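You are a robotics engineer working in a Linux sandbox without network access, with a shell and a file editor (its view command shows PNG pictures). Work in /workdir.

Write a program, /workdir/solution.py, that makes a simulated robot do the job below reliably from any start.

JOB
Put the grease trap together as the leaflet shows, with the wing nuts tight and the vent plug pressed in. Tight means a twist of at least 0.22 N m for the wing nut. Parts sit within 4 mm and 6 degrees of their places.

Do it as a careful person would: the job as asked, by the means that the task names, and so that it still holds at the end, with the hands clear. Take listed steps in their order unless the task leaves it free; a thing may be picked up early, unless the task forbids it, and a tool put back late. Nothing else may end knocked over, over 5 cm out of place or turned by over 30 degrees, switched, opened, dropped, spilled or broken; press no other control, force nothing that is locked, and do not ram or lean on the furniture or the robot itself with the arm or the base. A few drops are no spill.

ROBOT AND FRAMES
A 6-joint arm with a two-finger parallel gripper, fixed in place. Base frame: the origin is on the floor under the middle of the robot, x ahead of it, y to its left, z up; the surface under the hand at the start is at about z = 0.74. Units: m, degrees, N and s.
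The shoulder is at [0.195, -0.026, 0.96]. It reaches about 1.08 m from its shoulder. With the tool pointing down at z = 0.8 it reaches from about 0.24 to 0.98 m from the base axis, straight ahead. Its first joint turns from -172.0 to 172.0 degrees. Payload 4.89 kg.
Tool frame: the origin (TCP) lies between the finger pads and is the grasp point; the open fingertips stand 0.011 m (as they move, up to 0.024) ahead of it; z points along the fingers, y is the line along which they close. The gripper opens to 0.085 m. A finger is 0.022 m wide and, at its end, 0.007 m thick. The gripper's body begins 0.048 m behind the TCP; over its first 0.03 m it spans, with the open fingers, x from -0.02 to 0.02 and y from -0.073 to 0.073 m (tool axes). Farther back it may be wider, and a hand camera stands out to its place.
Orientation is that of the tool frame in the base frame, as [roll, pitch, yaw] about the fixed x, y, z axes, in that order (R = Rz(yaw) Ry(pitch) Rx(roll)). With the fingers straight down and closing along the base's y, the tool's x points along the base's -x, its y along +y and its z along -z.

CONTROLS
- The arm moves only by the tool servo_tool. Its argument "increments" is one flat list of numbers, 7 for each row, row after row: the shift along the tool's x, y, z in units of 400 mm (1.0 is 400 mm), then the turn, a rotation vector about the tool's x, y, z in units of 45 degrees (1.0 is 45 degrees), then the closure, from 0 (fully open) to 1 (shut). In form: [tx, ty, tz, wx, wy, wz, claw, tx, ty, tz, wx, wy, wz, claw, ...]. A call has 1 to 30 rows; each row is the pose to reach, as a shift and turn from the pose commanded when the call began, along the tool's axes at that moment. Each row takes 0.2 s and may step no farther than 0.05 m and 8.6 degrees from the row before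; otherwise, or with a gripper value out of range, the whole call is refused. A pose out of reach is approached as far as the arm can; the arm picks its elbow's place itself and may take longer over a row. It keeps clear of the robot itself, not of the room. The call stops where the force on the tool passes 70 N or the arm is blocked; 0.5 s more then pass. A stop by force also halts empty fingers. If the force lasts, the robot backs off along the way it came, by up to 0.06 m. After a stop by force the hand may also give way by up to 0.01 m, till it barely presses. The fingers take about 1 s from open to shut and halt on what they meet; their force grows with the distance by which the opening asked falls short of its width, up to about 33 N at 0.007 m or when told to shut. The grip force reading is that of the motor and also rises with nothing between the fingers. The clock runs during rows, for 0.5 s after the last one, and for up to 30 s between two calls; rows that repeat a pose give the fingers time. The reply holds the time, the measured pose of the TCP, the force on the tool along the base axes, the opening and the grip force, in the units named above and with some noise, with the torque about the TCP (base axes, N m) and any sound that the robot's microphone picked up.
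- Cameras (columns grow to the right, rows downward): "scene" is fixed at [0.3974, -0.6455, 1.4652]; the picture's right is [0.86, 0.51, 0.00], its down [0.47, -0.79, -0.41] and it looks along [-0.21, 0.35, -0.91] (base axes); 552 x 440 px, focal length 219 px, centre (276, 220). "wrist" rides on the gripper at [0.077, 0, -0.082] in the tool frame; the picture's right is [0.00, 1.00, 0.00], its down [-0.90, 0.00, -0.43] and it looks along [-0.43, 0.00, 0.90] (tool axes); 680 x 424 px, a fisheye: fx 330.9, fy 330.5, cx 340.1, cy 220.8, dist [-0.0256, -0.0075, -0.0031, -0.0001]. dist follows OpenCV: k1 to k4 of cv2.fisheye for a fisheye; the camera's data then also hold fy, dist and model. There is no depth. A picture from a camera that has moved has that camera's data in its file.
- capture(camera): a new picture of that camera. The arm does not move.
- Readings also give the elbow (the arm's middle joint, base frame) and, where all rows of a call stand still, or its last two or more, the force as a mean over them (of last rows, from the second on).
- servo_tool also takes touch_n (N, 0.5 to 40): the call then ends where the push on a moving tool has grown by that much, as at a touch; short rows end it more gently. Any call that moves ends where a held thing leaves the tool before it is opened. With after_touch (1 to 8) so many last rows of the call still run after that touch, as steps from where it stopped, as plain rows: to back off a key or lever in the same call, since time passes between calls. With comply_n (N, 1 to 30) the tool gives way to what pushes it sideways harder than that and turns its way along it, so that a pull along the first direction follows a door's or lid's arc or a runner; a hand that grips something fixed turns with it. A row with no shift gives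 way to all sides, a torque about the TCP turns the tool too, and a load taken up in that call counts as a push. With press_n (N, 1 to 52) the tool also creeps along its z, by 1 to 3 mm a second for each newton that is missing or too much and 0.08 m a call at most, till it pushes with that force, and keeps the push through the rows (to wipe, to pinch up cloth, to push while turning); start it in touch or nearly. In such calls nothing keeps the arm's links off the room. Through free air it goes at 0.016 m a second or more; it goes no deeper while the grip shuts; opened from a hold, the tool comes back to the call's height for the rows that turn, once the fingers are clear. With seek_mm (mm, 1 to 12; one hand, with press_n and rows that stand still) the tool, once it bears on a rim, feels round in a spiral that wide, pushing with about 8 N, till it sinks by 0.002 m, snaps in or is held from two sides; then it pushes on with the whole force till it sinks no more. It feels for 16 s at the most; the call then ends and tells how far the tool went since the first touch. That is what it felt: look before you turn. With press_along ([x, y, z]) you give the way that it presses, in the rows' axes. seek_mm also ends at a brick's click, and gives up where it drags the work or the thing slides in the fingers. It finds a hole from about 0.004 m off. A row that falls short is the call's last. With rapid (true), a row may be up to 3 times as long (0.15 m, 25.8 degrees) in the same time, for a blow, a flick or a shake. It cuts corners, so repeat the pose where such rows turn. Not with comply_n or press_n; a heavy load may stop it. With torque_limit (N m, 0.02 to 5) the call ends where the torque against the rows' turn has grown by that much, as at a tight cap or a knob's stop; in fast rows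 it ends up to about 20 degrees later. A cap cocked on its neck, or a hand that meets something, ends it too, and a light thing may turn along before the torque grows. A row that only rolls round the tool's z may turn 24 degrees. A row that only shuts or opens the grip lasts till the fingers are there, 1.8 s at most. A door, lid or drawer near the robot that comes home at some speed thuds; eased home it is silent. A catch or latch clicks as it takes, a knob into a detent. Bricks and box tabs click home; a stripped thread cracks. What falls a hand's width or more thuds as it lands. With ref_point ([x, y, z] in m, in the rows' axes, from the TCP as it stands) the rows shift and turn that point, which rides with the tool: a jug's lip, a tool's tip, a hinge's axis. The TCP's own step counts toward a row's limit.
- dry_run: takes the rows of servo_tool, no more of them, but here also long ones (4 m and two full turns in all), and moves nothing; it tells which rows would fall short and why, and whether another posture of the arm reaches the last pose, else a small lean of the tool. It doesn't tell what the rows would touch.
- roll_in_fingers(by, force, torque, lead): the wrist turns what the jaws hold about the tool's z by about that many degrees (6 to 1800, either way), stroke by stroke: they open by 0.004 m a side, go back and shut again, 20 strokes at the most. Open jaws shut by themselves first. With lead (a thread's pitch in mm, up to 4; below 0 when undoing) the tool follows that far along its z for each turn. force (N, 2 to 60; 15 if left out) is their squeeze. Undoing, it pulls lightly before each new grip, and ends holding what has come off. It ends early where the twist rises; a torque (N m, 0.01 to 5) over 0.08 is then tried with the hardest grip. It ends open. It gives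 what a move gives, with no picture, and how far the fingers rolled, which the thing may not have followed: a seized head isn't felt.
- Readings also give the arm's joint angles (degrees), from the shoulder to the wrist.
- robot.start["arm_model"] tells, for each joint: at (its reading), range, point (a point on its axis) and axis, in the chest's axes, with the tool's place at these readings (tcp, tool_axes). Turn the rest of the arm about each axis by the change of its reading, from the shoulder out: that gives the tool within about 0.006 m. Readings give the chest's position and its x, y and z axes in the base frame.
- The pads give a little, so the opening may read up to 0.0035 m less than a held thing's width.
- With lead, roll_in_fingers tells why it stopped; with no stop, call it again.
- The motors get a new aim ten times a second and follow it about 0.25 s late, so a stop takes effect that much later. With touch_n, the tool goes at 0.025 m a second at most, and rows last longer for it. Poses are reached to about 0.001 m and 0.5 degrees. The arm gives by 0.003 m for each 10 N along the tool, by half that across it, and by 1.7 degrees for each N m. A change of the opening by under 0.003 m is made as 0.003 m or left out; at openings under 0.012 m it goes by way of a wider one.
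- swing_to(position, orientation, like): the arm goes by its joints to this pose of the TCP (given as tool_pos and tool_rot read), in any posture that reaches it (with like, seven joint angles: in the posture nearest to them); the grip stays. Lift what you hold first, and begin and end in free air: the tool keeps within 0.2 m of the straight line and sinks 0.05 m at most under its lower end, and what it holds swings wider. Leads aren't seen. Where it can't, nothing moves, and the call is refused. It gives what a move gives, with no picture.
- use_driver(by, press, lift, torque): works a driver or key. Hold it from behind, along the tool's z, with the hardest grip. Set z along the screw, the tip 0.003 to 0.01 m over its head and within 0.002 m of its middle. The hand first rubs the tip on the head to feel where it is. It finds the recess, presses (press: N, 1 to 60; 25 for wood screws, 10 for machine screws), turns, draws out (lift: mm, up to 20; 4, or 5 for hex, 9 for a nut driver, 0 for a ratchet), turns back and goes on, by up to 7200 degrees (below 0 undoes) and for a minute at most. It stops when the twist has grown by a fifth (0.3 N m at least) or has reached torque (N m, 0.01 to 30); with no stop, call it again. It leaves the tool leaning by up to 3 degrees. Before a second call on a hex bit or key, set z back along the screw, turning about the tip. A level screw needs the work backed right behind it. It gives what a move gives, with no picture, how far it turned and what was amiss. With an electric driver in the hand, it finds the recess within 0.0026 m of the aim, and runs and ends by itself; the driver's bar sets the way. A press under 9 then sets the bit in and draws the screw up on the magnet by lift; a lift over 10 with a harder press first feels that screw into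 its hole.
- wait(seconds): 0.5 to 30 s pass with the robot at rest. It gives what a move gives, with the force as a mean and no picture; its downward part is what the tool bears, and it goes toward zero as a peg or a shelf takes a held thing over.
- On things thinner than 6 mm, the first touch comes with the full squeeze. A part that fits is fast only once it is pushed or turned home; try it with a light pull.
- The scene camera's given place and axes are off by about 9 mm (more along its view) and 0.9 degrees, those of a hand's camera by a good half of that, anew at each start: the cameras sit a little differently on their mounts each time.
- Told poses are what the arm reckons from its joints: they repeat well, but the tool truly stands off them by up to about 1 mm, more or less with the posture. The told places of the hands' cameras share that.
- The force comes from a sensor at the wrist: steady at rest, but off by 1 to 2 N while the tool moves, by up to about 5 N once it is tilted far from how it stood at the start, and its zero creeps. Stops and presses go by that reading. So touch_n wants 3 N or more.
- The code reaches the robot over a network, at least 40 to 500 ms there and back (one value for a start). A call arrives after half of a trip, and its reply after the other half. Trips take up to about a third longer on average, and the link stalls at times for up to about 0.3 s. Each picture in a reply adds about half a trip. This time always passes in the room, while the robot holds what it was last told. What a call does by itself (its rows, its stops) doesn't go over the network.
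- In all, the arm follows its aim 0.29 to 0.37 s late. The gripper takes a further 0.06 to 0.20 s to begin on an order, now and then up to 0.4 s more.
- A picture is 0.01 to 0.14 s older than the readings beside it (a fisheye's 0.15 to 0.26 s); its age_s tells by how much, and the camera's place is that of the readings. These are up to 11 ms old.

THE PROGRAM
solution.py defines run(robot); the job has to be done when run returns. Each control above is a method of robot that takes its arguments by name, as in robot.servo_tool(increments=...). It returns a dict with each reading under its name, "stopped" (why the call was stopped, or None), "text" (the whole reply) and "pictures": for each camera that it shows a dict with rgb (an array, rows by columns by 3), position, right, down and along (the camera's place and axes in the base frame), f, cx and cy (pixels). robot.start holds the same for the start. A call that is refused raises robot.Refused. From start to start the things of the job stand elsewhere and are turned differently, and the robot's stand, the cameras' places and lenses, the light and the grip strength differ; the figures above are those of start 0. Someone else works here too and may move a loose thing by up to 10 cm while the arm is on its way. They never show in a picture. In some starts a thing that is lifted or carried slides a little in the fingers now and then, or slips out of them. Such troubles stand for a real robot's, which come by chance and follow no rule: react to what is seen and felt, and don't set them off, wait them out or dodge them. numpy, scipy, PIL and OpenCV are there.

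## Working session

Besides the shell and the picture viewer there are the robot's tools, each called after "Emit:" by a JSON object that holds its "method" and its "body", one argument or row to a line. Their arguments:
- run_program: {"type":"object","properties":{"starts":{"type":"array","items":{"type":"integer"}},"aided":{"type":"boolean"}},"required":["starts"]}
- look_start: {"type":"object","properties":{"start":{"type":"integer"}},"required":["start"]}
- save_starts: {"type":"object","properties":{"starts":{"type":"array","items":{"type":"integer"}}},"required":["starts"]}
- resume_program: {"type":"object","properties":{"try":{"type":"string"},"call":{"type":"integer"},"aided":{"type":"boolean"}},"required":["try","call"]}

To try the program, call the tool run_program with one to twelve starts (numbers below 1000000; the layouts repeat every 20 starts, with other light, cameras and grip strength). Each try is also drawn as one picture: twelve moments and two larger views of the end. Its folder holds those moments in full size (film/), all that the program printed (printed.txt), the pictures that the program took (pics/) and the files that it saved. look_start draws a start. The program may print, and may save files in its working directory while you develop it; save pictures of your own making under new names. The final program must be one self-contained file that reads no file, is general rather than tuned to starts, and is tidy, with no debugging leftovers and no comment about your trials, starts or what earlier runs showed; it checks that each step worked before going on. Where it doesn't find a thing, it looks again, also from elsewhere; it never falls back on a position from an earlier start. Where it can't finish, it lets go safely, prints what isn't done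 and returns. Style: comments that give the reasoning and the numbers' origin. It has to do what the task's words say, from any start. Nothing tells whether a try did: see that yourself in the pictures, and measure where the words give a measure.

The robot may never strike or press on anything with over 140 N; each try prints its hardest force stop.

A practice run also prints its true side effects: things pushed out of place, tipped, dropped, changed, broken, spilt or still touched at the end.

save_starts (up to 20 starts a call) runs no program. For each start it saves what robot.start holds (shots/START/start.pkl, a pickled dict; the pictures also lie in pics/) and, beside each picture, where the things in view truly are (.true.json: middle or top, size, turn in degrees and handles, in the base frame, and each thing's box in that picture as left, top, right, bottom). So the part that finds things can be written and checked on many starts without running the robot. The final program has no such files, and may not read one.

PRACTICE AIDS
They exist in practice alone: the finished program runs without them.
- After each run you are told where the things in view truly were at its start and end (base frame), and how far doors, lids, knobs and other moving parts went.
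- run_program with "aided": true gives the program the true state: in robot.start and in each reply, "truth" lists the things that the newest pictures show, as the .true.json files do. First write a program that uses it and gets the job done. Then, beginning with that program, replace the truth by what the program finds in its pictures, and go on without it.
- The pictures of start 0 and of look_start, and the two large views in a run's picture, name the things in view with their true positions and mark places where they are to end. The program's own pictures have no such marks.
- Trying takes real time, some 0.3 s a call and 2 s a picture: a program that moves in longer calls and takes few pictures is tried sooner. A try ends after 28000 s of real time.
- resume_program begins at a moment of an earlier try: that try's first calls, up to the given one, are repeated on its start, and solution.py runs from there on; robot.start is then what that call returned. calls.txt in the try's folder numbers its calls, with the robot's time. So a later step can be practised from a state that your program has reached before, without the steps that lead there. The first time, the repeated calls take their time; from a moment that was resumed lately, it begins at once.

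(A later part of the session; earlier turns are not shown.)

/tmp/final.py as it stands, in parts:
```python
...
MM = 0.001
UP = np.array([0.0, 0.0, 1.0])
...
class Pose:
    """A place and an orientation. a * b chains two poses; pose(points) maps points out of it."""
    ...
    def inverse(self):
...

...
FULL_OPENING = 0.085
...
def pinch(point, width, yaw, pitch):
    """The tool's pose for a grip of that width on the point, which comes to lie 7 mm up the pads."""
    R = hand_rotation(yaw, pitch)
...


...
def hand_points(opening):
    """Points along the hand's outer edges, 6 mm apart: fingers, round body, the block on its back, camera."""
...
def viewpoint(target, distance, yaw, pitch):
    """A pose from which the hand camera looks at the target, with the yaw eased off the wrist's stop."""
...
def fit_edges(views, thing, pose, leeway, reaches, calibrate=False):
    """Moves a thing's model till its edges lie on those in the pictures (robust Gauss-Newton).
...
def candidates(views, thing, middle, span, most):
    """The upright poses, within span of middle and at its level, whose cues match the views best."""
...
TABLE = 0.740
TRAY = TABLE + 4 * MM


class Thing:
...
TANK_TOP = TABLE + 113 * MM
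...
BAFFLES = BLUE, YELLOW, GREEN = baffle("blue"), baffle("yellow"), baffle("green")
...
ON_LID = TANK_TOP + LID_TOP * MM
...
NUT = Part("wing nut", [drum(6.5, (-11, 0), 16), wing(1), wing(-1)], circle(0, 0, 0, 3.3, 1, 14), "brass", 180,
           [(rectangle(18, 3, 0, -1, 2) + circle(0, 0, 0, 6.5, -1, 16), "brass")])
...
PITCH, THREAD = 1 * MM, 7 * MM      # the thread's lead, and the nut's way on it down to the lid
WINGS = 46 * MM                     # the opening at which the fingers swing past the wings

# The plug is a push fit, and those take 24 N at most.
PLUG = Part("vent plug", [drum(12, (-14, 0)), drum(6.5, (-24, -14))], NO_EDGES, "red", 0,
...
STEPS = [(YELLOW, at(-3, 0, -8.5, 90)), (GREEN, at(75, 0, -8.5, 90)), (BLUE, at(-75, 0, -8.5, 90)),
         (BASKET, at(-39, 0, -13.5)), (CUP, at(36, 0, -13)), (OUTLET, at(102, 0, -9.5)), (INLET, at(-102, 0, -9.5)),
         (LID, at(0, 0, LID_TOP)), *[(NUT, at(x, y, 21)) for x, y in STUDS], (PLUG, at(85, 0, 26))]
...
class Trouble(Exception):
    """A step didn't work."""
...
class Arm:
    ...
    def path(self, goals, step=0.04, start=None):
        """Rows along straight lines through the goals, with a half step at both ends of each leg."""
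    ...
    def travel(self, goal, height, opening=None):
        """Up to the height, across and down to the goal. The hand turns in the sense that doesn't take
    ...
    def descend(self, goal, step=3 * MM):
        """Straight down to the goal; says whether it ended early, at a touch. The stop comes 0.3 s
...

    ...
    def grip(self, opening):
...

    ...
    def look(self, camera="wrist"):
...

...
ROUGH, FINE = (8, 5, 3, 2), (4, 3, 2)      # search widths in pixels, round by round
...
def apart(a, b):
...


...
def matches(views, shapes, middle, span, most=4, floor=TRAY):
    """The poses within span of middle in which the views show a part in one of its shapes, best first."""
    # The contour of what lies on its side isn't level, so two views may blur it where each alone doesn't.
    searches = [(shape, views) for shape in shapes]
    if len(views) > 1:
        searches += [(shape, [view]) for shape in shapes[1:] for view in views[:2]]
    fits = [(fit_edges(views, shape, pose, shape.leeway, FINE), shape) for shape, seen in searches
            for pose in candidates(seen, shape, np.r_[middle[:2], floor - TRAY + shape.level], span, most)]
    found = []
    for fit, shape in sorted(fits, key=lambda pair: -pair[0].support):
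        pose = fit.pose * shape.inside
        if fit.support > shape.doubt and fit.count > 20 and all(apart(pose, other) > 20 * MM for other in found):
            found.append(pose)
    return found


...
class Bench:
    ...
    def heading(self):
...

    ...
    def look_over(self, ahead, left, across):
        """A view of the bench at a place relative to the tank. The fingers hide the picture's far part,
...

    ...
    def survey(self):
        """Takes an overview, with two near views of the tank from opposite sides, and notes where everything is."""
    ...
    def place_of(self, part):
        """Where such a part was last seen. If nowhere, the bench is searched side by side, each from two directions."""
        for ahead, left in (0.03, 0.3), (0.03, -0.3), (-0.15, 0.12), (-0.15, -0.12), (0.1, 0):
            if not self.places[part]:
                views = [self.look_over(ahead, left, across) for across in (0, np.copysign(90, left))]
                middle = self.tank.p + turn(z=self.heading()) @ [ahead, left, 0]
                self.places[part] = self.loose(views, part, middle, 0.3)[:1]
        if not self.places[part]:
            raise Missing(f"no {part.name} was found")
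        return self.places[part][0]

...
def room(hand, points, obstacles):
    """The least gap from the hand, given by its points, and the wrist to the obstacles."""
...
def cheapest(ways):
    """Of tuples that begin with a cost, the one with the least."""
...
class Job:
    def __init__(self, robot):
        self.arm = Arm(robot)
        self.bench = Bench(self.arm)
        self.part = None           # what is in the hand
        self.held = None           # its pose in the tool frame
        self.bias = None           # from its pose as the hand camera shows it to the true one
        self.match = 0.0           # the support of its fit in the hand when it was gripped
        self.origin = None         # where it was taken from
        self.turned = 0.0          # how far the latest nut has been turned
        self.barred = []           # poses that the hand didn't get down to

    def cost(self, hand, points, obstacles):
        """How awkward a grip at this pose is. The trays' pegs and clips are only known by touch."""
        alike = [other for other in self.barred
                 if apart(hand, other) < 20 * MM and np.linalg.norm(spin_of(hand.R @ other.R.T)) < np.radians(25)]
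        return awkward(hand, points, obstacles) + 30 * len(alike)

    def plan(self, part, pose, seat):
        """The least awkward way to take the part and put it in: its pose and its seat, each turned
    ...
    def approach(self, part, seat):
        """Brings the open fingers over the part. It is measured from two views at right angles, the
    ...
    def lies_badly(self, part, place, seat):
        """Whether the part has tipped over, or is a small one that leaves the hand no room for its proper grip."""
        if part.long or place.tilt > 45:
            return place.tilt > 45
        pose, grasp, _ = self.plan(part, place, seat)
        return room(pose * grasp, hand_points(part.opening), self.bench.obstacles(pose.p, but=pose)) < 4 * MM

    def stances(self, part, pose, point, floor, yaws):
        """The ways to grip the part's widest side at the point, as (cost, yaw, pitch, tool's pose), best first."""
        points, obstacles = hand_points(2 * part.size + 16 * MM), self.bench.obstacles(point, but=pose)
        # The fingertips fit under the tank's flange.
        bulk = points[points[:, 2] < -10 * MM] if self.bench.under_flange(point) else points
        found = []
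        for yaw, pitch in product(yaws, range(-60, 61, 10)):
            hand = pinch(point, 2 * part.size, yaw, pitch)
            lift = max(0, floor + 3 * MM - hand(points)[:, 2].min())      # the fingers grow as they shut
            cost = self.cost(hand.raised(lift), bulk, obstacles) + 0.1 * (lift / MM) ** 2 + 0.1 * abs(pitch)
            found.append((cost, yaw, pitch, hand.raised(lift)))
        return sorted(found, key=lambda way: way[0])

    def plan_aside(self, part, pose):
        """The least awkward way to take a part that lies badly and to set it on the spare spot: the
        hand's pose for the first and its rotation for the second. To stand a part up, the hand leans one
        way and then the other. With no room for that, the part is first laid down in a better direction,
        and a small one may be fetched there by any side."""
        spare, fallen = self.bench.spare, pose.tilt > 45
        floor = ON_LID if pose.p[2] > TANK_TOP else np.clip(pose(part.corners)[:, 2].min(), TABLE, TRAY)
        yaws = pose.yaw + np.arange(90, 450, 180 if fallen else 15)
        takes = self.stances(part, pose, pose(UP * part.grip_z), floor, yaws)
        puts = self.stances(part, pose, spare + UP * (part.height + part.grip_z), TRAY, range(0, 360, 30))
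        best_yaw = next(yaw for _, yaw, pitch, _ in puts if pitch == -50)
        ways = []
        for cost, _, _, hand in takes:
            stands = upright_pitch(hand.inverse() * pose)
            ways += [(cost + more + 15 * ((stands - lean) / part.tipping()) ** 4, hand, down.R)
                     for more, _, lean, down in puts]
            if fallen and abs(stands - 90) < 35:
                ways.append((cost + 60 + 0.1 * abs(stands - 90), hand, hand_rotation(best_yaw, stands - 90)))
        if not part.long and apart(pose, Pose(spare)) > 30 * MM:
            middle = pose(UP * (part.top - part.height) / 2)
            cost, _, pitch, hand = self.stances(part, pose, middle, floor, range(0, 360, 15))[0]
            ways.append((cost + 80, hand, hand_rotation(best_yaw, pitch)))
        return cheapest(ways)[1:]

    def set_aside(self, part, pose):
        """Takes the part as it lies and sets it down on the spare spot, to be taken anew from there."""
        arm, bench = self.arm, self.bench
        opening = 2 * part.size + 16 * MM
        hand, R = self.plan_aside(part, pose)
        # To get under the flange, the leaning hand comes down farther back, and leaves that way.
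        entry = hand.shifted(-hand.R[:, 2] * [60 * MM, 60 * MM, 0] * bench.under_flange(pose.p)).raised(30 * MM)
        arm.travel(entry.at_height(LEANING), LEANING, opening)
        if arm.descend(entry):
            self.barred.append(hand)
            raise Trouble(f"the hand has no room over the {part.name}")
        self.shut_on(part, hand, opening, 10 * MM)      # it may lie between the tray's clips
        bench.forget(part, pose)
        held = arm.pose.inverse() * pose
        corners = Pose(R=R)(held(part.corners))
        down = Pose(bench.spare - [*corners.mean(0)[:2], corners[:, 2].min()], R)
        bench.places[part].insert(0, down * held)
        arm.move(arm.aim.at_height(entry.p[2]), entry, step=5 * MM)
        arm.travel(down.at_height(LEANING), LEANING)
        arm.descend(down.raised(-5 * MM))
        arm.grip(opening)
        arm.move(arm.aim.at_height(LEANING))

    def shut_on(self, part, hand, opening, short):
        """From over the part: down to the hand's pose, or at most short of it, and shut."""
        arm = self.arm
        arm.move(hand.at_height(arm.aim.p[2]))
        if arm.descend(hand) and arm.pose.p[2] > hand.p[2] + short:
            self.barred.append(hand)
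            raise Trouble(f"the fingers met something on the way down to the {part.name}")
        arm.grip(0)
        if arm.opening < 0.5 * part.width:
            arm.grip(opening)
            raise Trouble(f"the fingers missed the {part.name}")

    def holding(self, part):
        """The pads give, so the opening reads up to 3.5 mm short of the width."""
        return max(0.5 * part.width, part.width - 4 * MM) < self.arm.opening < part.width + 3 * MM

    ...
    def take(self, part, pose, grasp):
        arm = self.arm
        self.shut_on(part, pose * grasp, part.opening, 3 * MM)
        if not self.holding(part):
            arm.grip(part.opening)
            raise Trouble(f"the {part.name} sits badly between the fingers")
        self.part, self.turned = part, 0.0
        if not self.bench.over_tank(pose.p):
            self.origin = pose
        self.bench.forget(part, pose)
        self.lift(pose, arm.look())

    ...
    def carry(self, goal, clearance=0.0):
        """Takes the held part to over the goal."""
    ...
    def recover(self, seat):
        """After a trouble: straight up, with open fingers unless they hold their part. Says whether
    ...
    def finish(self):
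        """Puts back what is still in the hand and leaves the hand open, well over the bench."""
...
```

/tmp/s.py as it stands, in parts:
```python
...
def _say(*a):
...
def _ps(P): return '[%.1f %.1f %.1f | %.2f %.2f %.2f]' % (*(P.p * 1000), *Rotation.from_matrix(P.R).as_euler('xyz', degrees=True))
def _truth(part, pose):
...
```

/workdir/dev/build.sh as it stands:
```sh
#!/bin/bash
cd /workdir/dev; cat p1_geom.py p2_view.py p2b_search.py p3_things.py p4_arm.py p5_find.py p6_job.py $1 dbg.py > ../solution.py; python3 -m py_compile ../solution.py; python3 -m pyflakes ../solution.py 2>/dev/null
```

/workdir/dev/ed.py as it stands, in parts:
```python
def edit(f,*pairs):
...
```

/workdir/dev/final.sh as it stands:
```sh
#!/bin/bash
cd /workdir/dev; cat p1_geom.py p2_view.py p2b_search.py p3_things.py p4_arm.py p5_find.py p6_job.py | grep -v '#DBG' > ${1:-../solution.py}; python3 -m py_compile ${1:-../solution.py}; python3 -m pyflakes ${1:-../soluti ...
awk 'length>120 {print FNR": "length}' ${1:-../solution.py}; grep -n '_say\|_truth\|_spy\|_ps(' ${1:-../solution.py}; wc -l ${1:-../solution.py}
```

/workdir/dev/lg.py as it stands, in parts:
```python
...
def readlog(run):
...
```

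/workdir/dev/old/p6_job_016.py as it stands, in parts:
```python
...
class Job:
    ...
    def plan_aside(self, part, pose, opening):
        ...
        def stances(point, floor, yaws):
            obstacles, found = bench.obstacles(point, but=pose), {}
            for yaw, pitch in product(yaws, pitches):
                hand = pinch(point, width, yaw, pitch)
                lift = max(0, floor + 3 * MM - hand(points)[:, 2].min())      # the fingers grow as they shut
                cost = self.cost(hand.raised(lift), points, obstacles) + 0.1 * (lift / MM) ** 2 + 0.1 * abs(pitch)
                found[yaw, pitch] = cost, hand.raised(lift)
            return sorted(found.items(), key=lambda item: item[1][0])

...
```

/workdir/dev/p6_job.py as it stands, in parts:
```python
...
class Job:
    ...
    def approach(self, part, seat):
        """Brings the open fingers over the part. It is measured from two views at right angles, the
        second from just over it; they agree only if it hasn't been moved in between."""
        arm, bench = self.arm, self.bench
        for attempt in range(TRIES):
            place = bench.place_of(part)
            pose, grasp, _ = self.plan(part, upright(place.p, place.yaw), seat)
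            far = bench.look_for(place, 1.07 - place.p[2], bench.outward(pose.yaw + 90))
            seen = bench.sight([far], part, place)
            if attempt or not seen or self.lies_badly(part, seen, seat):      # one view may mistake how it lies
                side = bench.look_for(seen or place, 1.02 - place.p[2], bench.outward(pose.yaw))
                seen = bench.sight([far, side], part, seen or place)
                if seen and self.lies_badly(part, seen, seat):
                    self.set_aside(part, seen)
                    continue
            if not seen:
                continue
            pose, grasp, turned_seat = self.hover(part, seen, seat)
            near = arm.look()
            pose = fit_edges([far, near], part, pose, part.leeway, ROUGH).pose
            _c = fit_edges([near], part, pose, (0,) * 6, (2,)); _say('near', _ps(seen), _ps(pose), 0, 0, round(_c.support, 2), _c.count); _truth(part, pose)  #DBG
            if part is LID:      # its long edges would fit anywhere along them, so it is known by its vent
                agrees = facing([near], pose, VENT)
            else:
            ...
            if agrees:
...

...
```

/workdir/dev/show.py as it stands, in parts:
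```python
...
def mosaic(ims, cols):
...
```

```bash
cd /workdir/dev; cat > /tmp/e.py <<'E'
import sys; sys.path.insert(0,'/workdir/dev')
from ed import edit, between
edit('p3_things.py',('''TRAY = TABLE + 4 * MM
''','''TRAY = TABLE + 4 * MM
TRAY_RIM = TABLE + 16 * MM
'''))
edit('p5_find.py',
('''    fits = [(fit_edges(views, shape, pose, shape.leeway, FINE), shape) for shape, seen in searches
            for pose in candidates(seen, shape, np.r_[middle[:2], floor - TRAY + shape.level], span, most)]
''','''    fits = []
    for shape, seen in searches:
        level = floor - TRAY + shape.level
        for pose in candidates(seen, shape, np.r_[middle[:2], level], span, most):
            # A baffle's cue is a mere line, which its window or its holes may draw aside, so it needs the wider search.
            fit = fit_edges(views, shape, pose, shape.leeway, ROUGH if shape in BAFFLES else FINE)
            if abs(fit.pose.p[2] - level) < 15 * MM:      # from above, the two pipes differ only in their 30 mm of height
                fits.append((fit, shape))
'''),
('''        """Where such a part was last seen. If nowhere, the bench is searched side by side, each from two directions."""
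        for ahead, left in (0.03, 0.3), (0.03, -0.3), (-0.15, 0.12), (-0.15, -0.12), (0.1, 0):
            if not self.places[part]:
                views = [self.look_over(ahead, left, across) for across in (0, np.copysign(90, left))]
''','''        """Where such a part was last seen. If nowhere, the bench is searched side by side, each
        from two directions, and then once more from two others."""
        sides = (0.03, 0.3), (0.03, -0.3), (-0.15, 0.12), (-0.15, -0.12), (0.1, 0)
        for turns, (ahead, left) in product([(0, 90), (-40, 50)], sides):
            if not self.places[part]:
                views = [self.look_over(ahead, left, across * np.copysign(1, left)) for across in turns]
'''))
edit('p6_job.py',
('''        self.barred = []           # poses that the hand didn't get down to
''','''        self.barred = []           # poses at which the fingers met something other than their part
'''),
('''"""How awkward a grip at this pose is. The trays' pegs and clips are only known by touch."""''','''"""How awkward a grip at this pose is. The trays' rims, pegs and clips are only known by touch."""'''),
('''        pose, grasp, _ = self.plan(part, place, seat)
        return room(pose * grasp, hand_points(part.opening), self.bench.obstacles(pose.p, but=pose)) < 4 * MM

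    def stances(self, part, pose, point, floor, yaws):
        """The ways to grip the part's widest side at the point, as (cost, yaw, pitch, tool's pose), best first."""
        points, obstacles = hand_points(2 * part.size + 16 * MM), self.bench.obstacles(point, but=pose)
''','''        pose, grasp, _ = self.plan(part, place, seat)
        free = room(pose * grasp, hand_points(part.opening), self.bench.obstacles(pose.p, but=pose))
        return free < 4 * MM or self.by_a_rim(part, place)

    def by_a_rim(self, part, place):
        """Whether it is a standing nut at whose hub the fingers have been barred. Only a nut is as low as a tray's rim."""
        return (part is NUT and place.tilt < 45 and apart(place, Pose(self.bench.spare)) > 30 * MM
                and any(apart(place, hand) < 20 * MM for hand in self.barred))

    def stances(self, pose, point, width, floor, yaws):
        """The ways to grip the part at the pose by that width at the point, as (cost, yaw, pitch, hand), best first."""
        points, obstacles = hand_points(width + 16 * MM), self.bench.obstacles(point, but=pose)
'''),
('''            hand = pinch(point, 2 * part.size, yaw, pitch)
''','''            hand = pinch(point, width, yaw, pitch)
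'''),
('''        hand's pose for the first and its rotation for the second. To stand a part up, the hand leans one
        way and then the other. With no room for that, the part is first laid down in a better direction,
        and a small one may be fetched there by any side."""
        spare, fallen = self.bench.spare, pose.tilt > 45
        floor = ON_LID if pose.p[2] > TANK_TOP else np.clip(pose(part.corners)[:, 2].min(), TABLE, TRAY)
        yaws = pose.yaw + np.arange(90, 450, 180 if fallen else 15)
        takes = self.stances(part, pose, pose(UP * part.grip_z), floor, yaws)
        puts = self.stances(part, pose, spare + UP * (part.height + part.grip_z), TRAY, range(0, 360, 30))
''','''        hand's pose for the first, its rotation for the second, and the width between the fingers. To stand
        a part up, the hand leans one way and then the other. With no room for that, the part is first laid
        down in a better direction, and a small one may be fetched there by any side."""
        spare, fallen, width = self.bench.spare, pose.tilt > 45, 2 * part.size
        floor = ON_LID if pose.p[2] > TANK_TOP else np.clip(pose(part.corners)[:, 2].min(), TABLE, TRAY)
        if self.by_a_rim(part, pose):      # the tops of its wings stand at least 5 mm over the rim, so one is pinched flat
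            width, floor = WING_THICKNESS, max(floor, TRAY_RIM - 2 * MM)
            takes = [way for x in (-13, 13) for way in
                     self.stances(pose, pose(np.array([x, 0, 9]) * MM), width, floor, pose.yaw + np.array([0, 180]))]
        else:
            yaws = pose.yaw + np.arange(90, 450, 180 if fallen else 15)
            takes = self.stances(pose, pose(UP * part.grip_z), width, floor, yaws)
        puts = self.stances(pose, spare + UP * (part.height + part.grip_z), width, TRAY, range(0, 360, 30))
'''),
('''        if not part.long and apart(pose, Pose(spare)) > 30 * MM:
''','''        if not part.long and width > WING_THICKNESS and apart(pose, Pose(spare)) > 30 * MM:
'''),
('''self.stances(part, pose, middle, floor, range(0, 360, 15))[0]''','''self.stances(pose, middle, width, floor, range(0, 360, 15))[0]'''),
('''_truth(part, pose)  #DBG
        return cheapest(ways)[1:]
''','''_truth(part, pose)  #DBG
        return *cheapest(ways)[1:], width
'''),
('''        opening = 2 * part.size + 16 * MM
        hand, R = self.plan_aside(part, pose)
''','''        hand, R, width = self.plan_aside(part, pose)
        opening = width + 16 * MM
'''),
('''        if arm.descend(hand) and arm.pose.p[2] > hand.p[2] + short:
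            self.barred.append(hand)
            raise Trouble(f"the fingers met something on the way down to the {part.name}")
        arm.grip(0)
        if arm.opening < 0.5 * part.width:
''','''        if arm.descend(hand):
            self.barred.append(hand)
            if arm.pose.p[2] > hand.p[2] + short:
                raise Trouble(f"the fingers met something on the way down to the {part.name}")
        arm.grip(0)
        if arm.opening < 1.5 * MM:      # half of the thinnest thing that is gripped
'''),
('''< self.arm.opening < part.width + 3 * MM''','''< self.arm.opening < part.width + 2 * MM'''),
('''        if not self.holding(part):
            arm.grip(part.opening)
            raise Trouble(f"the {part.name} sits badly''','''        if not self.holding(part):
            self.barred.append(pose * grasp)
            arm.grip(part.opening)
            raise Trouble(f"the {part.name} sits badly'''))
edit('p3_things.py',('''WINGS = 46 * MM                     # the opening at which the fingers swing past the wings
''','''WINGS = 46 * MM                     # the opening at which the fingers swing past the wings
WING_THICKNESS = 3.6 * MM
'''))
E
python3 /tmp/e.py; ./final.sh /tmp/final.py; python3 unused.py /tmp/final.py; cat x4.py | head -40
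```

```text
852: 122
1209: 123
1233: 123
1582 /tmp/final.py
unused global run

# practice only: lets go of parts on purpose, to try the recovery
DROPS = {'seat': 'baffle basket cup pipe lid', 'way': 'nut plug'}
_main = run
def run(robot):
    rng = np.random.default_rng(int(abs(robot.start['pictures']['wrist']['rgb'].sum()) % 100000))
    job = Job(robot); arm, bench = job.arm, job.bench
    state = {'armed': None}
    send = arm.send
    def drop(poses, k):
        part = job.part; o = 1 - min(FULL_OPENING, part.width + 14 * MM) / FULL_OPENING
        ps = poses[:k + 1] + (poses[k + 1:k + 4] + [poses[min(len(poses) - 1, k + 3)]] * 3)[:3]
        send(ps + ps[-1:] * 2, [1] * k + [o] * (len(ps) + 2 - k)); send(ps[-1:] * 2, [1, 1])
        _say('DROP', part.name, state['armed'], _ps(bench.tank.inverse() * poses[k] * job.held)); state['armed'] = None
        return 'the held thing left the tool'
    def spy(poses, claws=None, **options):
        a = state['armed']
        if a and job.part and claws is None or a and job.part and set(claws) == {1}:
            seat = bench.tank * state['seat']; d = [apart(p * job.held, seat) for p in poses]
            if a[0] == 'way':
                total = apart(job.origin, seat)
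                ks = [k for k in range(len(poses)) if d[k] < a[1] * total + 0.004]
                if ks: return drop(poses, ks[0])
            elif 'touch_n' in options and d[0] < 0.006:
                z = [(p * job.held).p[2] - seat.p[2] for p in poses]
                ks = [k for k in range(len(poses)) if z[k] < a[1]]
                if ks and a[1] > 0.01:
                    if ks[0] and send(poses[:ks[0]], **options): return 'touch'
                    return drop([poses[ks[0]]], 0)
        return send(poses, claws, **options)
    arm.send = spy
    try:
        bench.survey()
        for part, seat in STEPS:
            kind = [k for k, v in DROPS.items() if part.name.split()[-1] in v]
            state['seat'] = seat
            state['armed'] = None if not kind else ('way', float(np.clip(rng.uniform(-0.15, 0.7), 0, 1))) if kind[0] == 'way' else ('seat', rng.uniform(0.3, 1) * (CARRY + part.height - (bench.tank * seat).p[2]))
            try:
                job.install(part, seat); _say('DONE', part.name)
            except Trouble as e:
```

```bash
cd /workdir/dev; cat > x6.py <<'E'

# practice only: lets go of baffles and the basket on their way, to see how they come to rest
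def run(robot):
    rng = np.random.default_rng(int(abs(robot.start['pictures']['wrist']['rgb'].sum()) % 100000))
    job = Job(robot); arm, bench = job.arm, job.bench
    send = arm.send
    class Dropped(Exception): pass
    bench.survey()
    for part, seat in STEPS[:4]:
        try:
            pose, grasp, turned = job.approach(part, seat); job.take(part, pose, grasp)
        except Trouble as e:
            _say('TROUBLE!!', part.name, e); job.recover(seat); continue
        u = rng.uniform(0.25, 1.1)
        def spy(poses, claws=None, **options):
            k = min(int(u * (len(poses) - 3)), len(poses) - 4); o = 1 - (part.width + 6 * MM) / FULL_OPENING
            ps = poses[:k + 4]
            send(ps + ps[-1:] * 2, [1] * k + [o] * 6)
            _say('DROP', part.name, '%.2f' % u, _ps(bench.tank.inverse() * poses[k] * job.held)); raise Dropped
        arm.send = spy
        try: job.carry(bench.tank * turned)
        except (Dropped, Trouble): pass
        arm.send = send; job.part = None
        try:
            bench.look_over(0.03, -0.15, 0)
            t = [t for t in _spy.truth if t['name'] == part.name]
            if not t: _say('GONE', part.name); continue
            t = t[0]; c = np.array(t['centre']); _say('FELL', t, _ps(bench.tank.inverse() * Pose(c)))
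            for a in (0, 90, -90, 180) if t['tilt'] > 3 else ():
                arm.travel(viewpoint(c, 0.3, bench.heading() + a, -3), 1.0, FULL_OPENING); arm.look()
        except Trouble as e:
            _say('TROUBLE!!', e); break
    job.finish()
E
./build.sh x6.py
```

```text
(no output)
```

Emit:
{"method": "run_program", "body": {
  "starts": [203,205,207,210,212,215,206,201],
  "aided": true
}}

```text
start 203: the program ran to its end; ended at 266 s after 115 calls; force stops 0; side effects: none; picture: runs/020_start203/film.png
truly, at the start (base frame, m): grease trap tank middle [0.696, 0.004, 0.806], turned -87.0 degrees; blue baffle middle [0.84, -0.265, 0.791], turned 0.0 degrees; yellow baffle middle [0.72, -0.265, 0.791], turned 0.0 degrees; green baffle middle [0.78, -0.265, 0.791], turned 0.0 degrees; strainer basket middle [0.635, -0.24, 0.789], turned -90.0 degrees; skimming cup middle [0.635, -0.345, 0.776], turned -90.0 degrees; inlet pipe middle [0.825, -0.385, 0.771], turned -90.0 degrees; outlet pipe middle [0.74, -0.385, 0.786], turned -90.0 degrees; trap lid middle [0.593, 0.388, 0.77], turned 171.0 degrees; wing nut middle [0.581, 0.252, 0.754], turned -90.0 degrees; wing nut middle [0.641, 0.252, 0.754], turned -90.0 degrees; wing nut middle [0.701, 0.253, 0.754], turned -90.0 degrees; wing nut middle [0.761, 0.253, 0.754], turned -90.0 degrees; vent plug middle [0.821, 0.253, 0.758], turned -90.0 degrees
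truly, at the end (base frame, m): grease trap tank middle [0.696, 0.004, 0.806], turned -87.0 degrees; blue baffle middle [0.806, -0.208, 0.798], turned 14.0 degrees; yellow baffle middle [0.753, -0.229, 0.8], turned 1.0 degrees; green baffle middle [0.783, -0.265, 0.791], turned 0.0 degrees; strainer basket middle [0.634, -0.235, 0.789], turned -91.0 degrees; skimming cup middle [0.635, -0.345, 0.776], turned -90.0 degrees; inlet pipe middle [0.825, -0.385, 0.771], turned -90.0 degrees; outlet pipe middle [0.74, -0.385, 0.786], turned -90.0 degrees; trap lid middle [0.593, 0.388, 0.77], turned 171.0 degrees; wing nut middle [0.581, 0.252, 0.754], turned -90.0 degrees; wing nut middle [0.641, 0.252, 0.754], turned -90.0 degrees; wing nut middle [0.701, 0.253, 0.754], turned -90.0 degrees; wing nut middle [0.761, 0.253, 0.754], turned -90.0 degrees; vent plug middle [0.821, 0.253, 0.758], turned -90.0 degrees; grease trap parts tray middle [0.725, -0.31, 0.752], turned -90.0 degrees; grease trap leaflet middle [1.017, -0.046, 0.873], turned -93.0 degrees

start 205: the program ran to its end; ended at 286 s after 99 calls; force stops 0; side effects: none; picture: runs/020_start205/film.png
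truly, at the start (base frame, m): grease trap tank middle [0.646, -0.116, 0.806], turned 173.0 degrees; blue baffle middle [0.809, -0.357, 0.791], turned -2.0 degrees; yellow baffle middle [0.689, -0.353, 0.791], turned -2.0 degrees; green baffle middle [0.749, -0.355, 0.791], turned -2.0 degrees; strainer basket middle [0.605, -0.325, 0.789], turned -92.0 degrees; skimming cup middle [0.601, -0.43, 0.776], turned -92.0 degrees; inlet pipe middle [0.79, -0.477, 0.771], turned -92.0 degrees; outlet pipe middle [0.705, -0.473, 0.786], turned -92.0 degrees; trap lid middle [0.695, 0.346, 0.771], turned 67.0 degrees; wing nut middle [0.558, 0.048, 0.751], turned -116.0 degrees; wing nut middle [0.665, 0.13, 0.754], turned -90.0 degrees; wing nut middle [0.725, 0.13, 0.754], turned -90.0 degrees; wing nut middle [0.785, 0.13, 0.754], turned -90.0 degrees; vent plug middle [0.845, 0.13, 0.758], turned -90.0 degrees; grease trap parts tray middle [0.725, 0.21, 0.748], turned -90.0 degrees
truly, at the end (base frame, m): grease trap tank middle [0.646, -0.116, 0.806], turned 173.0 degrees; blue baffle middle [0.752, -0.378, 0.761], turned -104.0 degrees; yellow baffle middle [0.689, -0.351, 0.791], turned -2.0 degrees; green baffle middle [0.639, -0.353, 0.791], turned -7.0 degrees; strainer basket middle [0.604, -0.356, 0.797], turned -92.0 degrees; skimming cup middle [0.601, -0.43, 0.776], turned -92.0 degrees; inlet pipe middle [0.79, -0.477, 0.771], turned -92.0 degrees; outlet pipe middle [0.705, -0.473, 0.786], turned -92.0 degrees; trap lid middle [0.695, 0.346, 0.771], turned 67.0 degrees; wing nut middle [0.665, 0.13, 0.754], turned -90.0 degrees; wing nut middle [0.725, 0.13, 0.754], turned -90.0 degrees; wing nut middle [0.785, 0.13, 0.754], turned -90.0 degrees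; vent plug middle [0.845, 0.13, 0.758], turned -90.0 degrees; grease trap parts tray middle [0.693, -0.398, 0.752], turned -92.0 degrees

start 207: the program ran to its end; ended at 256 s after 96 calls; force stops 0; side effects: none; picture: runs/020_start207/film.png
truly, at the start (base frame, m): grease trap tank middle [0.656, -0.209, 0.806], turned -26.0 degrees; blue baffle middle [0.795, -0.472, 0.791], turned 11.0 degrees; yellow baffle middle [0.678, -0.495, 0.791], turned 11.0 degrees; green baffle middle [0.737, -0.484, 0.791], turned 11.0 degrees; strainer basket middle [0.59, -0.487, 0.789], turned -79.0 degrees; skimming cup middle [0.61, -0.59, 0.776], turned -79.0 degrees; inlet pipe middle [0.804, -0.592, 0.771], turned -79.0 degrees; outlet pipe middle [0.721, -0.609, 0.786], turned -79.0 degrees; trap lid middle [0.785, 0.187, 0.771], turned 19.0 degrees; wing nut middle [0.465, 0.012, 0.751], turned 29.0 degrees; wing nut middle [0.665, 0.03, 0.754], turned -90.0 degrees; wing nut middle [0.725, 0.03, 0.754], turned -90.0 degrees; wing nut middle [0.785, 0.03, 0.754], turned -90.0 degrees; vent plug middle [0.845, 0.03, 0.758], turned -90.0 degrees
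truly, at the end (base frame, m): grease trap tank middle [0.656, -0.209, 0.806], turned -26.0 degrees; blue baffle middle [0.715, -0.396, 0.759], turned 101.0 degrees; yellow baffle middle [0.613, -0.343, 0.741], turned -5.0 degrees; green baffle middle [0.689, -0.492, 0.765], turned 41.0 degrees; strainer basket middle [0.593, -0.473, 0.789], turned -82.0 degrees; skimming cup middle [0.613, -0.589, 0.776], turned -79.0 degrees; inlet pipe middle [0.807, -0.592, 0.771], turned -79.0 degrees; outlet pipe middle [0.724, -0.608, 0.786], turned -79.0 degrees; trap lid middle [0.785, 0.187, 0.771], turned 19.0 degrees; wing nut middle [0.465, 0.012, 0.751], turned 29.0 degrees; wing nut middle [0.665, 0.03, 0.754], turned -90.0 degrees; wing nut middle [0.725, 0.03, 0.754], turned -90.0 degrees; wing nut middle [0.785, 0.03, 0.754], turned -90.0 degrees; vent plug middle [0.845, 0.03, 0.758], turned -90.0 degrees; grease trap parts tray middle [0.695, -0.538, 0.752], turned -79.0 degrees

start 210: the program ran to its end; ended at 264 s after 89 calls; force stops 0; side effects: none; picture: runs/020_start210/film.png
truly, at the start (base frame, m): grease trap tank middle [0.557, 0.006, 0.806], turned 9.0 degrees; blue baffle middle [0.668, -0.232, 0.791], turned 8.0 degrees; yellow baffle middle [0.549, -0.247, 0.791], turned 8.0 degrees; green baffle middle [0.608, -0.24, 0.791], turned 8.0 degrees; strainer basket middle [0.461, -0.234, 0.789], turned -82.0 degrees; skimming cup middle [0.475, -0.338, 0.776], turned -82.0 degrees; inlet pipe middle [0.669, -0.352, 0.771], turned -82.0 degrees; outlet pipe middle [0.585, -0.364, 0.786], turned -82.0 degrees; trap lid middle [0.565, 0.389, 0.771], turned -9.0 degrees; wing nut middle [0.485, 0.188, 0.754],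 turned -160.0 degrees; wing nut middle [0.555, 0.234, 0.754], turned -89.0 degrees; wing nut middle [0.615, 0.236, 0.754], turned -89.0 degrees; wing nut middle [0.675, 0.237, 0.754], turned -89.0 degrees; vent plug middle [0.735, 0.239, 0.758], turned -89.0 degrees; grease trap leaflet middle [0.897, -0.055, 0.873], turned -94.0 degrees
truly, at the end (base frame, m): grease trap tank middle [0.557, 0.006, 0.806], turned 9.0 degrees; blue baffle middle [0.482, -0.007, 0.797], turned 8.0 degrees; yellow baffle middle [0.555, 0.001, 0.869], turned 8.0 degrees; green baffle middle [0.585, -0.231, 0.759], turned 7.0 degrees; strainer basket middle [0.503, -0.258, 0.772], turned -152.0 degrees; skimming cup middle [0.478, -0.337, 0.776], turned -83.0 degrees; inlet pipe middle [0.671, -0.352, 0.771], turned -83.0 degrees; outlet pipe middle [0.587, -0.363, 0.786], turned -83.0 degrees; trap lid middle [0.565, 0.389, 0.771], turned -9.0 degrees; wing nut middle [0.555, 0.234, 0.754], turned -89.0 degrees; wing nut middle [0.615, 0.236, 0.754], turned -89.0 degrees; wing nut middle [0.675, 0.237, 0.754], turned -89.0 degrees; vent plug middle [0.735, 0.239, 0.758], turned -89.0 degrees; grease trap parts tray middle [0.563, -0.291, 0.752], turned -83.0 degrees; grease trap leaflet middle [0.897, -0.055, 0.873], turned -94.0 degrees

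start 212: the program ran to its end; ended at 268 s after 96 calls; force stops 0; side effects: none; picture: runs/020_start212/film.png
truly, at the start (base frame, m): grease trap tank middle [0.692, -0.055, 0.806], turned -170.0 degrees; blue baffle middle [0.81, -0.315, 0.791], turned 1.0 degrees; yellow baffle middle [0.69, -0.318, 0.791], turned 1.0 degrees; green baffle middle [0.75, -0.316, 0.791], turned 1.0 degrees; strainer basket middle [0.605, -0.295, 0.789], turned -89.0 degrees; skimming cup middle [0.607, -0.4, 0.776], turned -89.0 degrees; inlet pipe middle [0.798, -0.435, 0.771], turned -89.0 degrees; outlet pipe middle [0.713, -0.437, 0.786], turned -89.0 degrees; trap lid middle [0.783, 0.367, 0.771], turned 163.0 degrees; wing nut middle [0.611, 0.088, 0.751], turned 87.0 degrees; wing nut middle [0.68, 0.188, 0.754], turned -91.0 degrees; wing nut middle [0.74, 0.187, 0.754], turned -91.0 degrees; wing nut middle [0.8, 0.185, 0.754], turned -91.0 degrees; vent plug middle [0.86, 0.184, 0.758], turned -91.0 degrees
truly, at the end (base frame, m): grease trap tank middle [0.692, -0.055, 0.806], turned -170.0 degrees; blue baffle middle [0.81, -0.319, 0.791], turned 2.0 degrees; yellow baffle middle [0.684, -0.277, 0.797], turned 1.0 degrees; green baffle middle [0.706, -0.201, 0.78], turned 19.0 degrees; strainer basket middle [0.798, -0.194, 0.777], turned -163.0 degrees; skimming cup middle [0.607, -0.4, 0.776], turned -89.0 degrees; inlet pipe middle [0.798, -0.435, 0.771], turned -89.0 degrees; outlet pipe middle [0.713, -0.437, 0.786], turned -89.0 degrees; trap lid middle [0.783, 0.367, 0.771], turned 163.0 degrees; wing nut middle [0.68, 0.188, 0.754], turned -91.0 degrees; wing nut middle [0.74, 0.187, 0.754], turned -91.0 degrees;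 wing nut middle [0.8, 0.185, 0.754], turned -91.0 degrees; vent plug middle [0.86, 0.184, 0.758], turned -91.0 degrees; grease trap leaflet middle [1.053, -0.04, 0.873], turned -83.0 degrees; grease trap parts tray middle [0.696, -0.363, 0.752], turned -89.0 degrees

start 215: the program ran to its end; ended at 264 s after 95 calls; force stops 0; side effects: none; picture: runs/020_start215/film.png
truly, at the start (base frame, m): grease trap tank middle [0.543, 0.062, 0.806], turned 5.0 degrees; blue baffle middle [0.689, -0.251, 0.791], turned 2.0 degrees; yellow baffle middle [0.569, -0.255, 0.791], turned 2.0 degrees; green baffle middle [0.629, -0.253, 0.791], turned 2.0 degrees; strainer basket middle [0.484, -0.232, 0.789], turned -88.0 degrees; skimming cup middle [0.487, -0.337, 0.776], turned -88.0 degrees; inlet pipe middle [0.678, -0.371, 0.771], turned -88.0 degrees; outlet pipe middle [0.593, -0.374, 0.786], turned -88.0 degrees; trap lid middle [0.674, 0.472, 0.771], turned -170.0 degrees; wing nut middle [0.503, 0.179, 0.751], turned -14.0 degrees; wing nut middle [0.554, 0.29, 0.754], turned -85.0 degrees; wing nut middle [0.614, 0.295, 0.754], turned -85.0 degrees; wing nut middle [0.674, 0.3, 0.754], turned -85.0 degrees; vent plug middle [0.734, 0.305, 0.758], turned -85.0 degrees; grease trap parts tray middle [0.576, -0.299, 0.752], turned -88.0 degrees
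truly, at the end (base frame, m): grease trap tank middle [0.543, 0.062, 0.806], turned 5.0 degrees; blue baffle middle [0.453, 0.046, 0.859], turned 36.0 degrees; yellow baffle middle [0.571, -0.253, 0.791], turned 2.0 degrees; green baffle middle [0.618, 0.071, 0.803], turned 5.0 degrees; strainer basket middle [0.523, 0.076, 0.834], turned -28.0 degrees; skimming cup middle [0.488, -0.337, 0.776], turned -88.0 degrees; inlet pipe middle [0.679, -0.371, 0.771], turned -88.0 degrees; outlet pipe middle [0.595, -0.374, 0.786], turned -88.0 degrees; trap lid middle [0.674, 0.472, 0.771], turned -170.0 degrees; wing nut middle [0.503, 0.179, 0.751], turned -14.0 degrees; wing nut middle [0.554, 0.29, 0.754], turned -85.0 degrees; wing nut middle [0.614, 0.295, 0.754], turned -85.0 degrees; wing nut middle [0.674, 0.3, 0.754], turned -85.0 degrees; vent plug middle [0.734, 0.305, 0.758], turned -85.0 degrees; grease trap leaflet middle [0.894, -0.049, 0.873], turned -97.0 degrees; grease trap parts tray middle [0.607, 0.375, 0.748], turned -85.0 degrees

start 206: the program ran to its end; ended at 259 s after 96 calls; force stops 0; side effects: none; picture: runs/020_start206/film.png
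truly, at the start (base frame, m): grease trap tank middle [0.456, 0.483, 0.806], turned 40.0 degrees; blue baffle middle [0.707, 0.372, 0.791], turned 51.0 degrees; yellow baffle middle [0.631, 0.279, 0.791], turned 51.0 degrees; green baffle middle [0.669, 0.325, 0.791], turned 51.0 degrees; strainer basket middle [0.557, 0.229, 0.789], turned -39.0 degrees; skimming cup middle [0.639, 0.163, 0.776], turned -39.0 degrees; inlet pipe middle [0.79, 0.284, 0.771], turned -39.0 degrees; outlet pipe middle [0.736, 0.219, 0.786], turned -39.0 degrees; trap lid middle [0.296, 0.835, 0.768], turned 42.0 degrees; wing nut middle [0.235, 0.382, 0.751], turned -144.0 degrees; wing nut middle [0.283, 0.641, 0.754], turned -47.0 degrees; wing nut middle [0.327, 0.681, 0.754], turned -47.0 degrees; wing nut middle [0.371, 0.722, 0.754], turned -47.0 degrees; vent plug middle [0.415, 0.763, 0.758], turned -47.0 degrees
truly, at the end (base frame, m): grease trap tank middle [0.456, 0.483, 0.806], turned 40.0 degrees; blue baffle middle [0.575, 0.39, 0.752], turned -39.0 degrees; yellow baffle middle [0.454, 0.48, 0.87], turned 41.0 degrees; green baffle middle [0.523, 0.52, 0.829], turned 39.0 degrees; strainer basket middle [0.429, 0.45, 0.819], turned -56.0 degrees; skimming cup middle [0.64, 0.164, 0.776], turned -39.0 degrees; inlet pipe middle [0.791, 0.286, 0.771], turned -39.0 degrees; outlet pipe middle [0.737, 0.22, 0.786], turned -39.0 degrees; trap lid middle [0.296, 0.835, 0.768], turned 42.0 degrees; wing nut middle [0.283, 0.641, 0.754], turned -47.0 degrees; wing nut middle [0.327, 0.681, 0.754], turned -47.0 degrees; wing nut middle [0.371, 0.722, 0.754], turned -47.0 degrees; vent plug middle [0.415, 0.763, 0.758], turned -47.0 degrees; grease trap leaflet middle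 [0.743, 0.637, 0.873], turned -44.0 degrees; grease trap parts tray middle [0.272, 0.74, 0.748], turned -47.0 degrees; grease trap parts tray middle [0.67, 0.256, 0.752], turned -39.0 degrees

start 201: the program ran to its end; ended at 249 s after 93 calls; force stops 0; side effects: none; picture: runs/020_start201/film.png
truly, at the start (base frame, m): grease trap tank middle [0.389, -0.623, 0.806], turned 133.0 degrees; blue baffle middle [0.229, -0.854, 0.791], turned -38.0 degrees; yellow baffle middle [0.135, -0.781, 0.791], turned -38.0 degrees; green baffle middle [0.182, -0.818, 0.791], turned -38.0 degrees; strainer basket middle [0.083, -0.709, 0.789], turned -128.0 degrees; skimming cup middle [0.018, -0.792, 0.776], turned -128.0 degrees; inlet pipe middle [0.144, -0.94, 0.771], turned -128.0 degrees; outlet pipe middle [0.077, -0.888, 0.786], turned -128.0 degrees; trap lid middle [0.683, -0.343, 0.771], turned 164.0 degrees; wing nut middle [0.36, -0.448, 0.751], turned -37.0 degrees; wing nut middle [0.461, -0.419, 0.754], turned -136.0 degrees; wing nut middle [0.503, -0.462, 0.754], turned -136.0 degrees; wing nut middle [0.544, -0.506, 0.754], turned -136.0 degrees; vent plug middle [0.585, -0.549, 0.758], turned -137.0 degrees
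truly, at the end (base frame, m): grease trap tank middle [0.389, -0.623, 0.806], turned 133.0 degrees; blue baffle middle [0.315, -0.726, 0.741], turned 102.0 degrees; yellow baffle middle [0.202, -0.697, 0.753], turned 45.0 degrees; green baffle middle [0.193, -0.661, 0.752], turned 45.0 degrees; strainer basket middle [0.283, -0.655, 0.79], turned -84.0 degrees; skimming cup middle [0.018, -0.792, 0.776], turned -128.0 degrees; inlet pipe middle [0.144, -0.94, 0.771], turned -128.0 degrees; outlet pipe middle [0.077, -0.888, 0.786], turned -128.0 degrees; trap lid middle [0.683, -0.343, 0.771], turned 164.0 degrees; wing nut middle [0.461, -0.419, 0.754], turned -136.0 degrees; wing nut middle [0.503, -0.462, 0.754], turned -136.0 degrees; wing nut middle [0.544, -0.506, 0.754], turned -136.0 degrees; vent plug middle [0.585, -0.549, 0.758], turned -137.0 degrees; grease trap parts tray middle [0.111, -0.82, 0.752], turned -128.0 degrees; grease trap leaflet middle [0.607, -0.808, 0.873], turned -136.0 degrees
```

```bash
cd /workdir/dev; cat > t40.py <<'E'
import sys,glob,re,numpy as np,cv2,os
sys.path.insert(0,'/workdir'); sys.path.insert(0,'/workdir/dev')
import solution as S
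from lg import readlog, logview
from show import mosaic
import pickle
cases=[]
for d in sorted(glob.glob('/workdir/runs/020*')):
    log=readlog(d); n=0; L=open(d+'/calls.log').read().split('\n')
    l=[l for l in L if l.startswith('# tank [')][0]; mount=np.array(eval('['+l.split('[')[2])); 
    for l in L:
        if l[:1].isdigit(): n=int(l.split()[0])
        if l.startswith('# DROP'): u=l.split(' [')[0].split()[-1]
        if l.startswith('# FELL'):
            t=eval(l[7:l.index('} [')+1]); 
            caps=[k for k in range(n+1,len(log)) if log[k][0]=='capture'][:4] if t['tilt']>3 else []
            tank=[x for x in log[0][2]['truth']+log[2][2]['truth'] if 'tank' in x['name']][0]
            print(len(cases),d[-3:],t['name'][:8],u,'z',t['centre'][2],'tilt',t['tilt'],'ft',t['foot_top_z'])
            cases.append(dict(run=d,t=t,mount=mount,tank=tank,first=(log[n][2]['pictures']['wrist']),views=[(log[k][2]['pictures']['wrist'],{a:log[k-1][2][a] for a in ('tool_pos','tool_rot','gripper_width')}) for k in caps],firstr={a:log[n-1][2][a] for a in ('tool_pos','tool_rot','gripper_width')}))
pickle.dump(cases,open('fell.pkl','wb'))
ims=[]
for i,c in enumerate(cases):
    if c['views']:
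        p,r=c['views'][1]; im=cv2.resize(p['rgb'][90:330,220:460,::-1],(240,240)).copy(); cv2.putText(im,str(i),(5,20),0,0.7,(0,255,255),2); ims.append(im)
cv2.imwrite('/workdir/v/a.png',mosaic(ims,6))
E
python3 t40.py | paste - - | cut -c1-200
```

```text
0 201 yellow b 0.71 z 0.752 tilt 88 ft [0.74, 0.765]	1 201 green ba 0.65 z 0.752 tilt 100 ft [0.742, 0.762]
2 201 blue baf 0.61 z 0.741 tilt 90 ft [0.74, 0.743]	3 201 strainer 0.72 z 0.79 tilt 3 ft [0.743, 0.836]
4 203 yellow b 0.56 z 0.8 tilt 97 ft [0.752, 0.848]	5 203 blue baf 0.42 z 0.798 tilt 12 ft [0.744, 0.851]
6 203 strainer 0.32 z 0.789 tilt 0 ft [0.744, 0.834]	7 205 yellow b 0.39 z 0.791 tilt 4 ft [0.744, 0.839]
8 205 green ba 0.64 z 0.791 tilt 176 ft [0.744, 0.839]	9 205 blue baf 0.72 z 0.761 tilt 90 ft [0.744, 0.778]
10 205 strainer 0.45 z 0.797 tilt 39 ft [0.744, 0.849]	11 206 yellow b 0.89 z 0.87 tilt 40 ft [0.799, 0.94]
12 206 green ba 0.84 z 0.829 tilt 71 ft [0.763, 0.896]	13 206 blue baf 0.68 z 0.752 tilt 81 ft [0.74, 0.763]
14 206 strainer 0.98 z 0.819 tilt 27 ft [0.765, 0.873]	15 207 yellow b 0.58 z 0.741 tilt 90 ft [0.74, 0.743]
16 207 green ba 0.28 z 0.765 tilt 90 ft [0.764, 0.767]	17 207 blue baf 0.47 z 0.759 tilt 88 ft [0.74, 0.777]
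18 207 strainer 0.35 z 0.789 tilt 0 ft [0.744, 0.834]	19 210 yellow b 1.05 z 0.869 tilt 46 ft [0.798, 0.941]
20 210 green ba 0.42 z 0.761 tilt 72 ft [0.744, 0.778]	21 210 blue baf 1.06 z 0.797 tilt 0 ft [0.75, 0.845]
22 210 strainer 0.38 z 0.772 tilt 90 ft [0.744, 0.8]	23 212 yellow b 0.46 z 0.797 tilt 9 ft [0.744, 0.849]
24 212 green ba 0.51 z 0.788 tilt 16 ft [0.74, 0.837]	25 212 blue baf 0.25 z 0.791 tilt 0 ft [0.744, 0.839]
26 212 strainer 0.68 z 0.777 tilt 80 ft [0.74, 0.813]	27 215 yellow b 0.26 z 0.792 tilt 3 ft [0.744, 0.839]
28 215 green ba 1.06 z 0.803 tilt 90 ft [0.75, 0.857]	29 215 blue baf 0.86 z 0.855 tilt 90 ft [0.854, 0.857]
30 215 strainer 0.98 z 0.834 tilt 48 ft [0.775, 0.892]	
```

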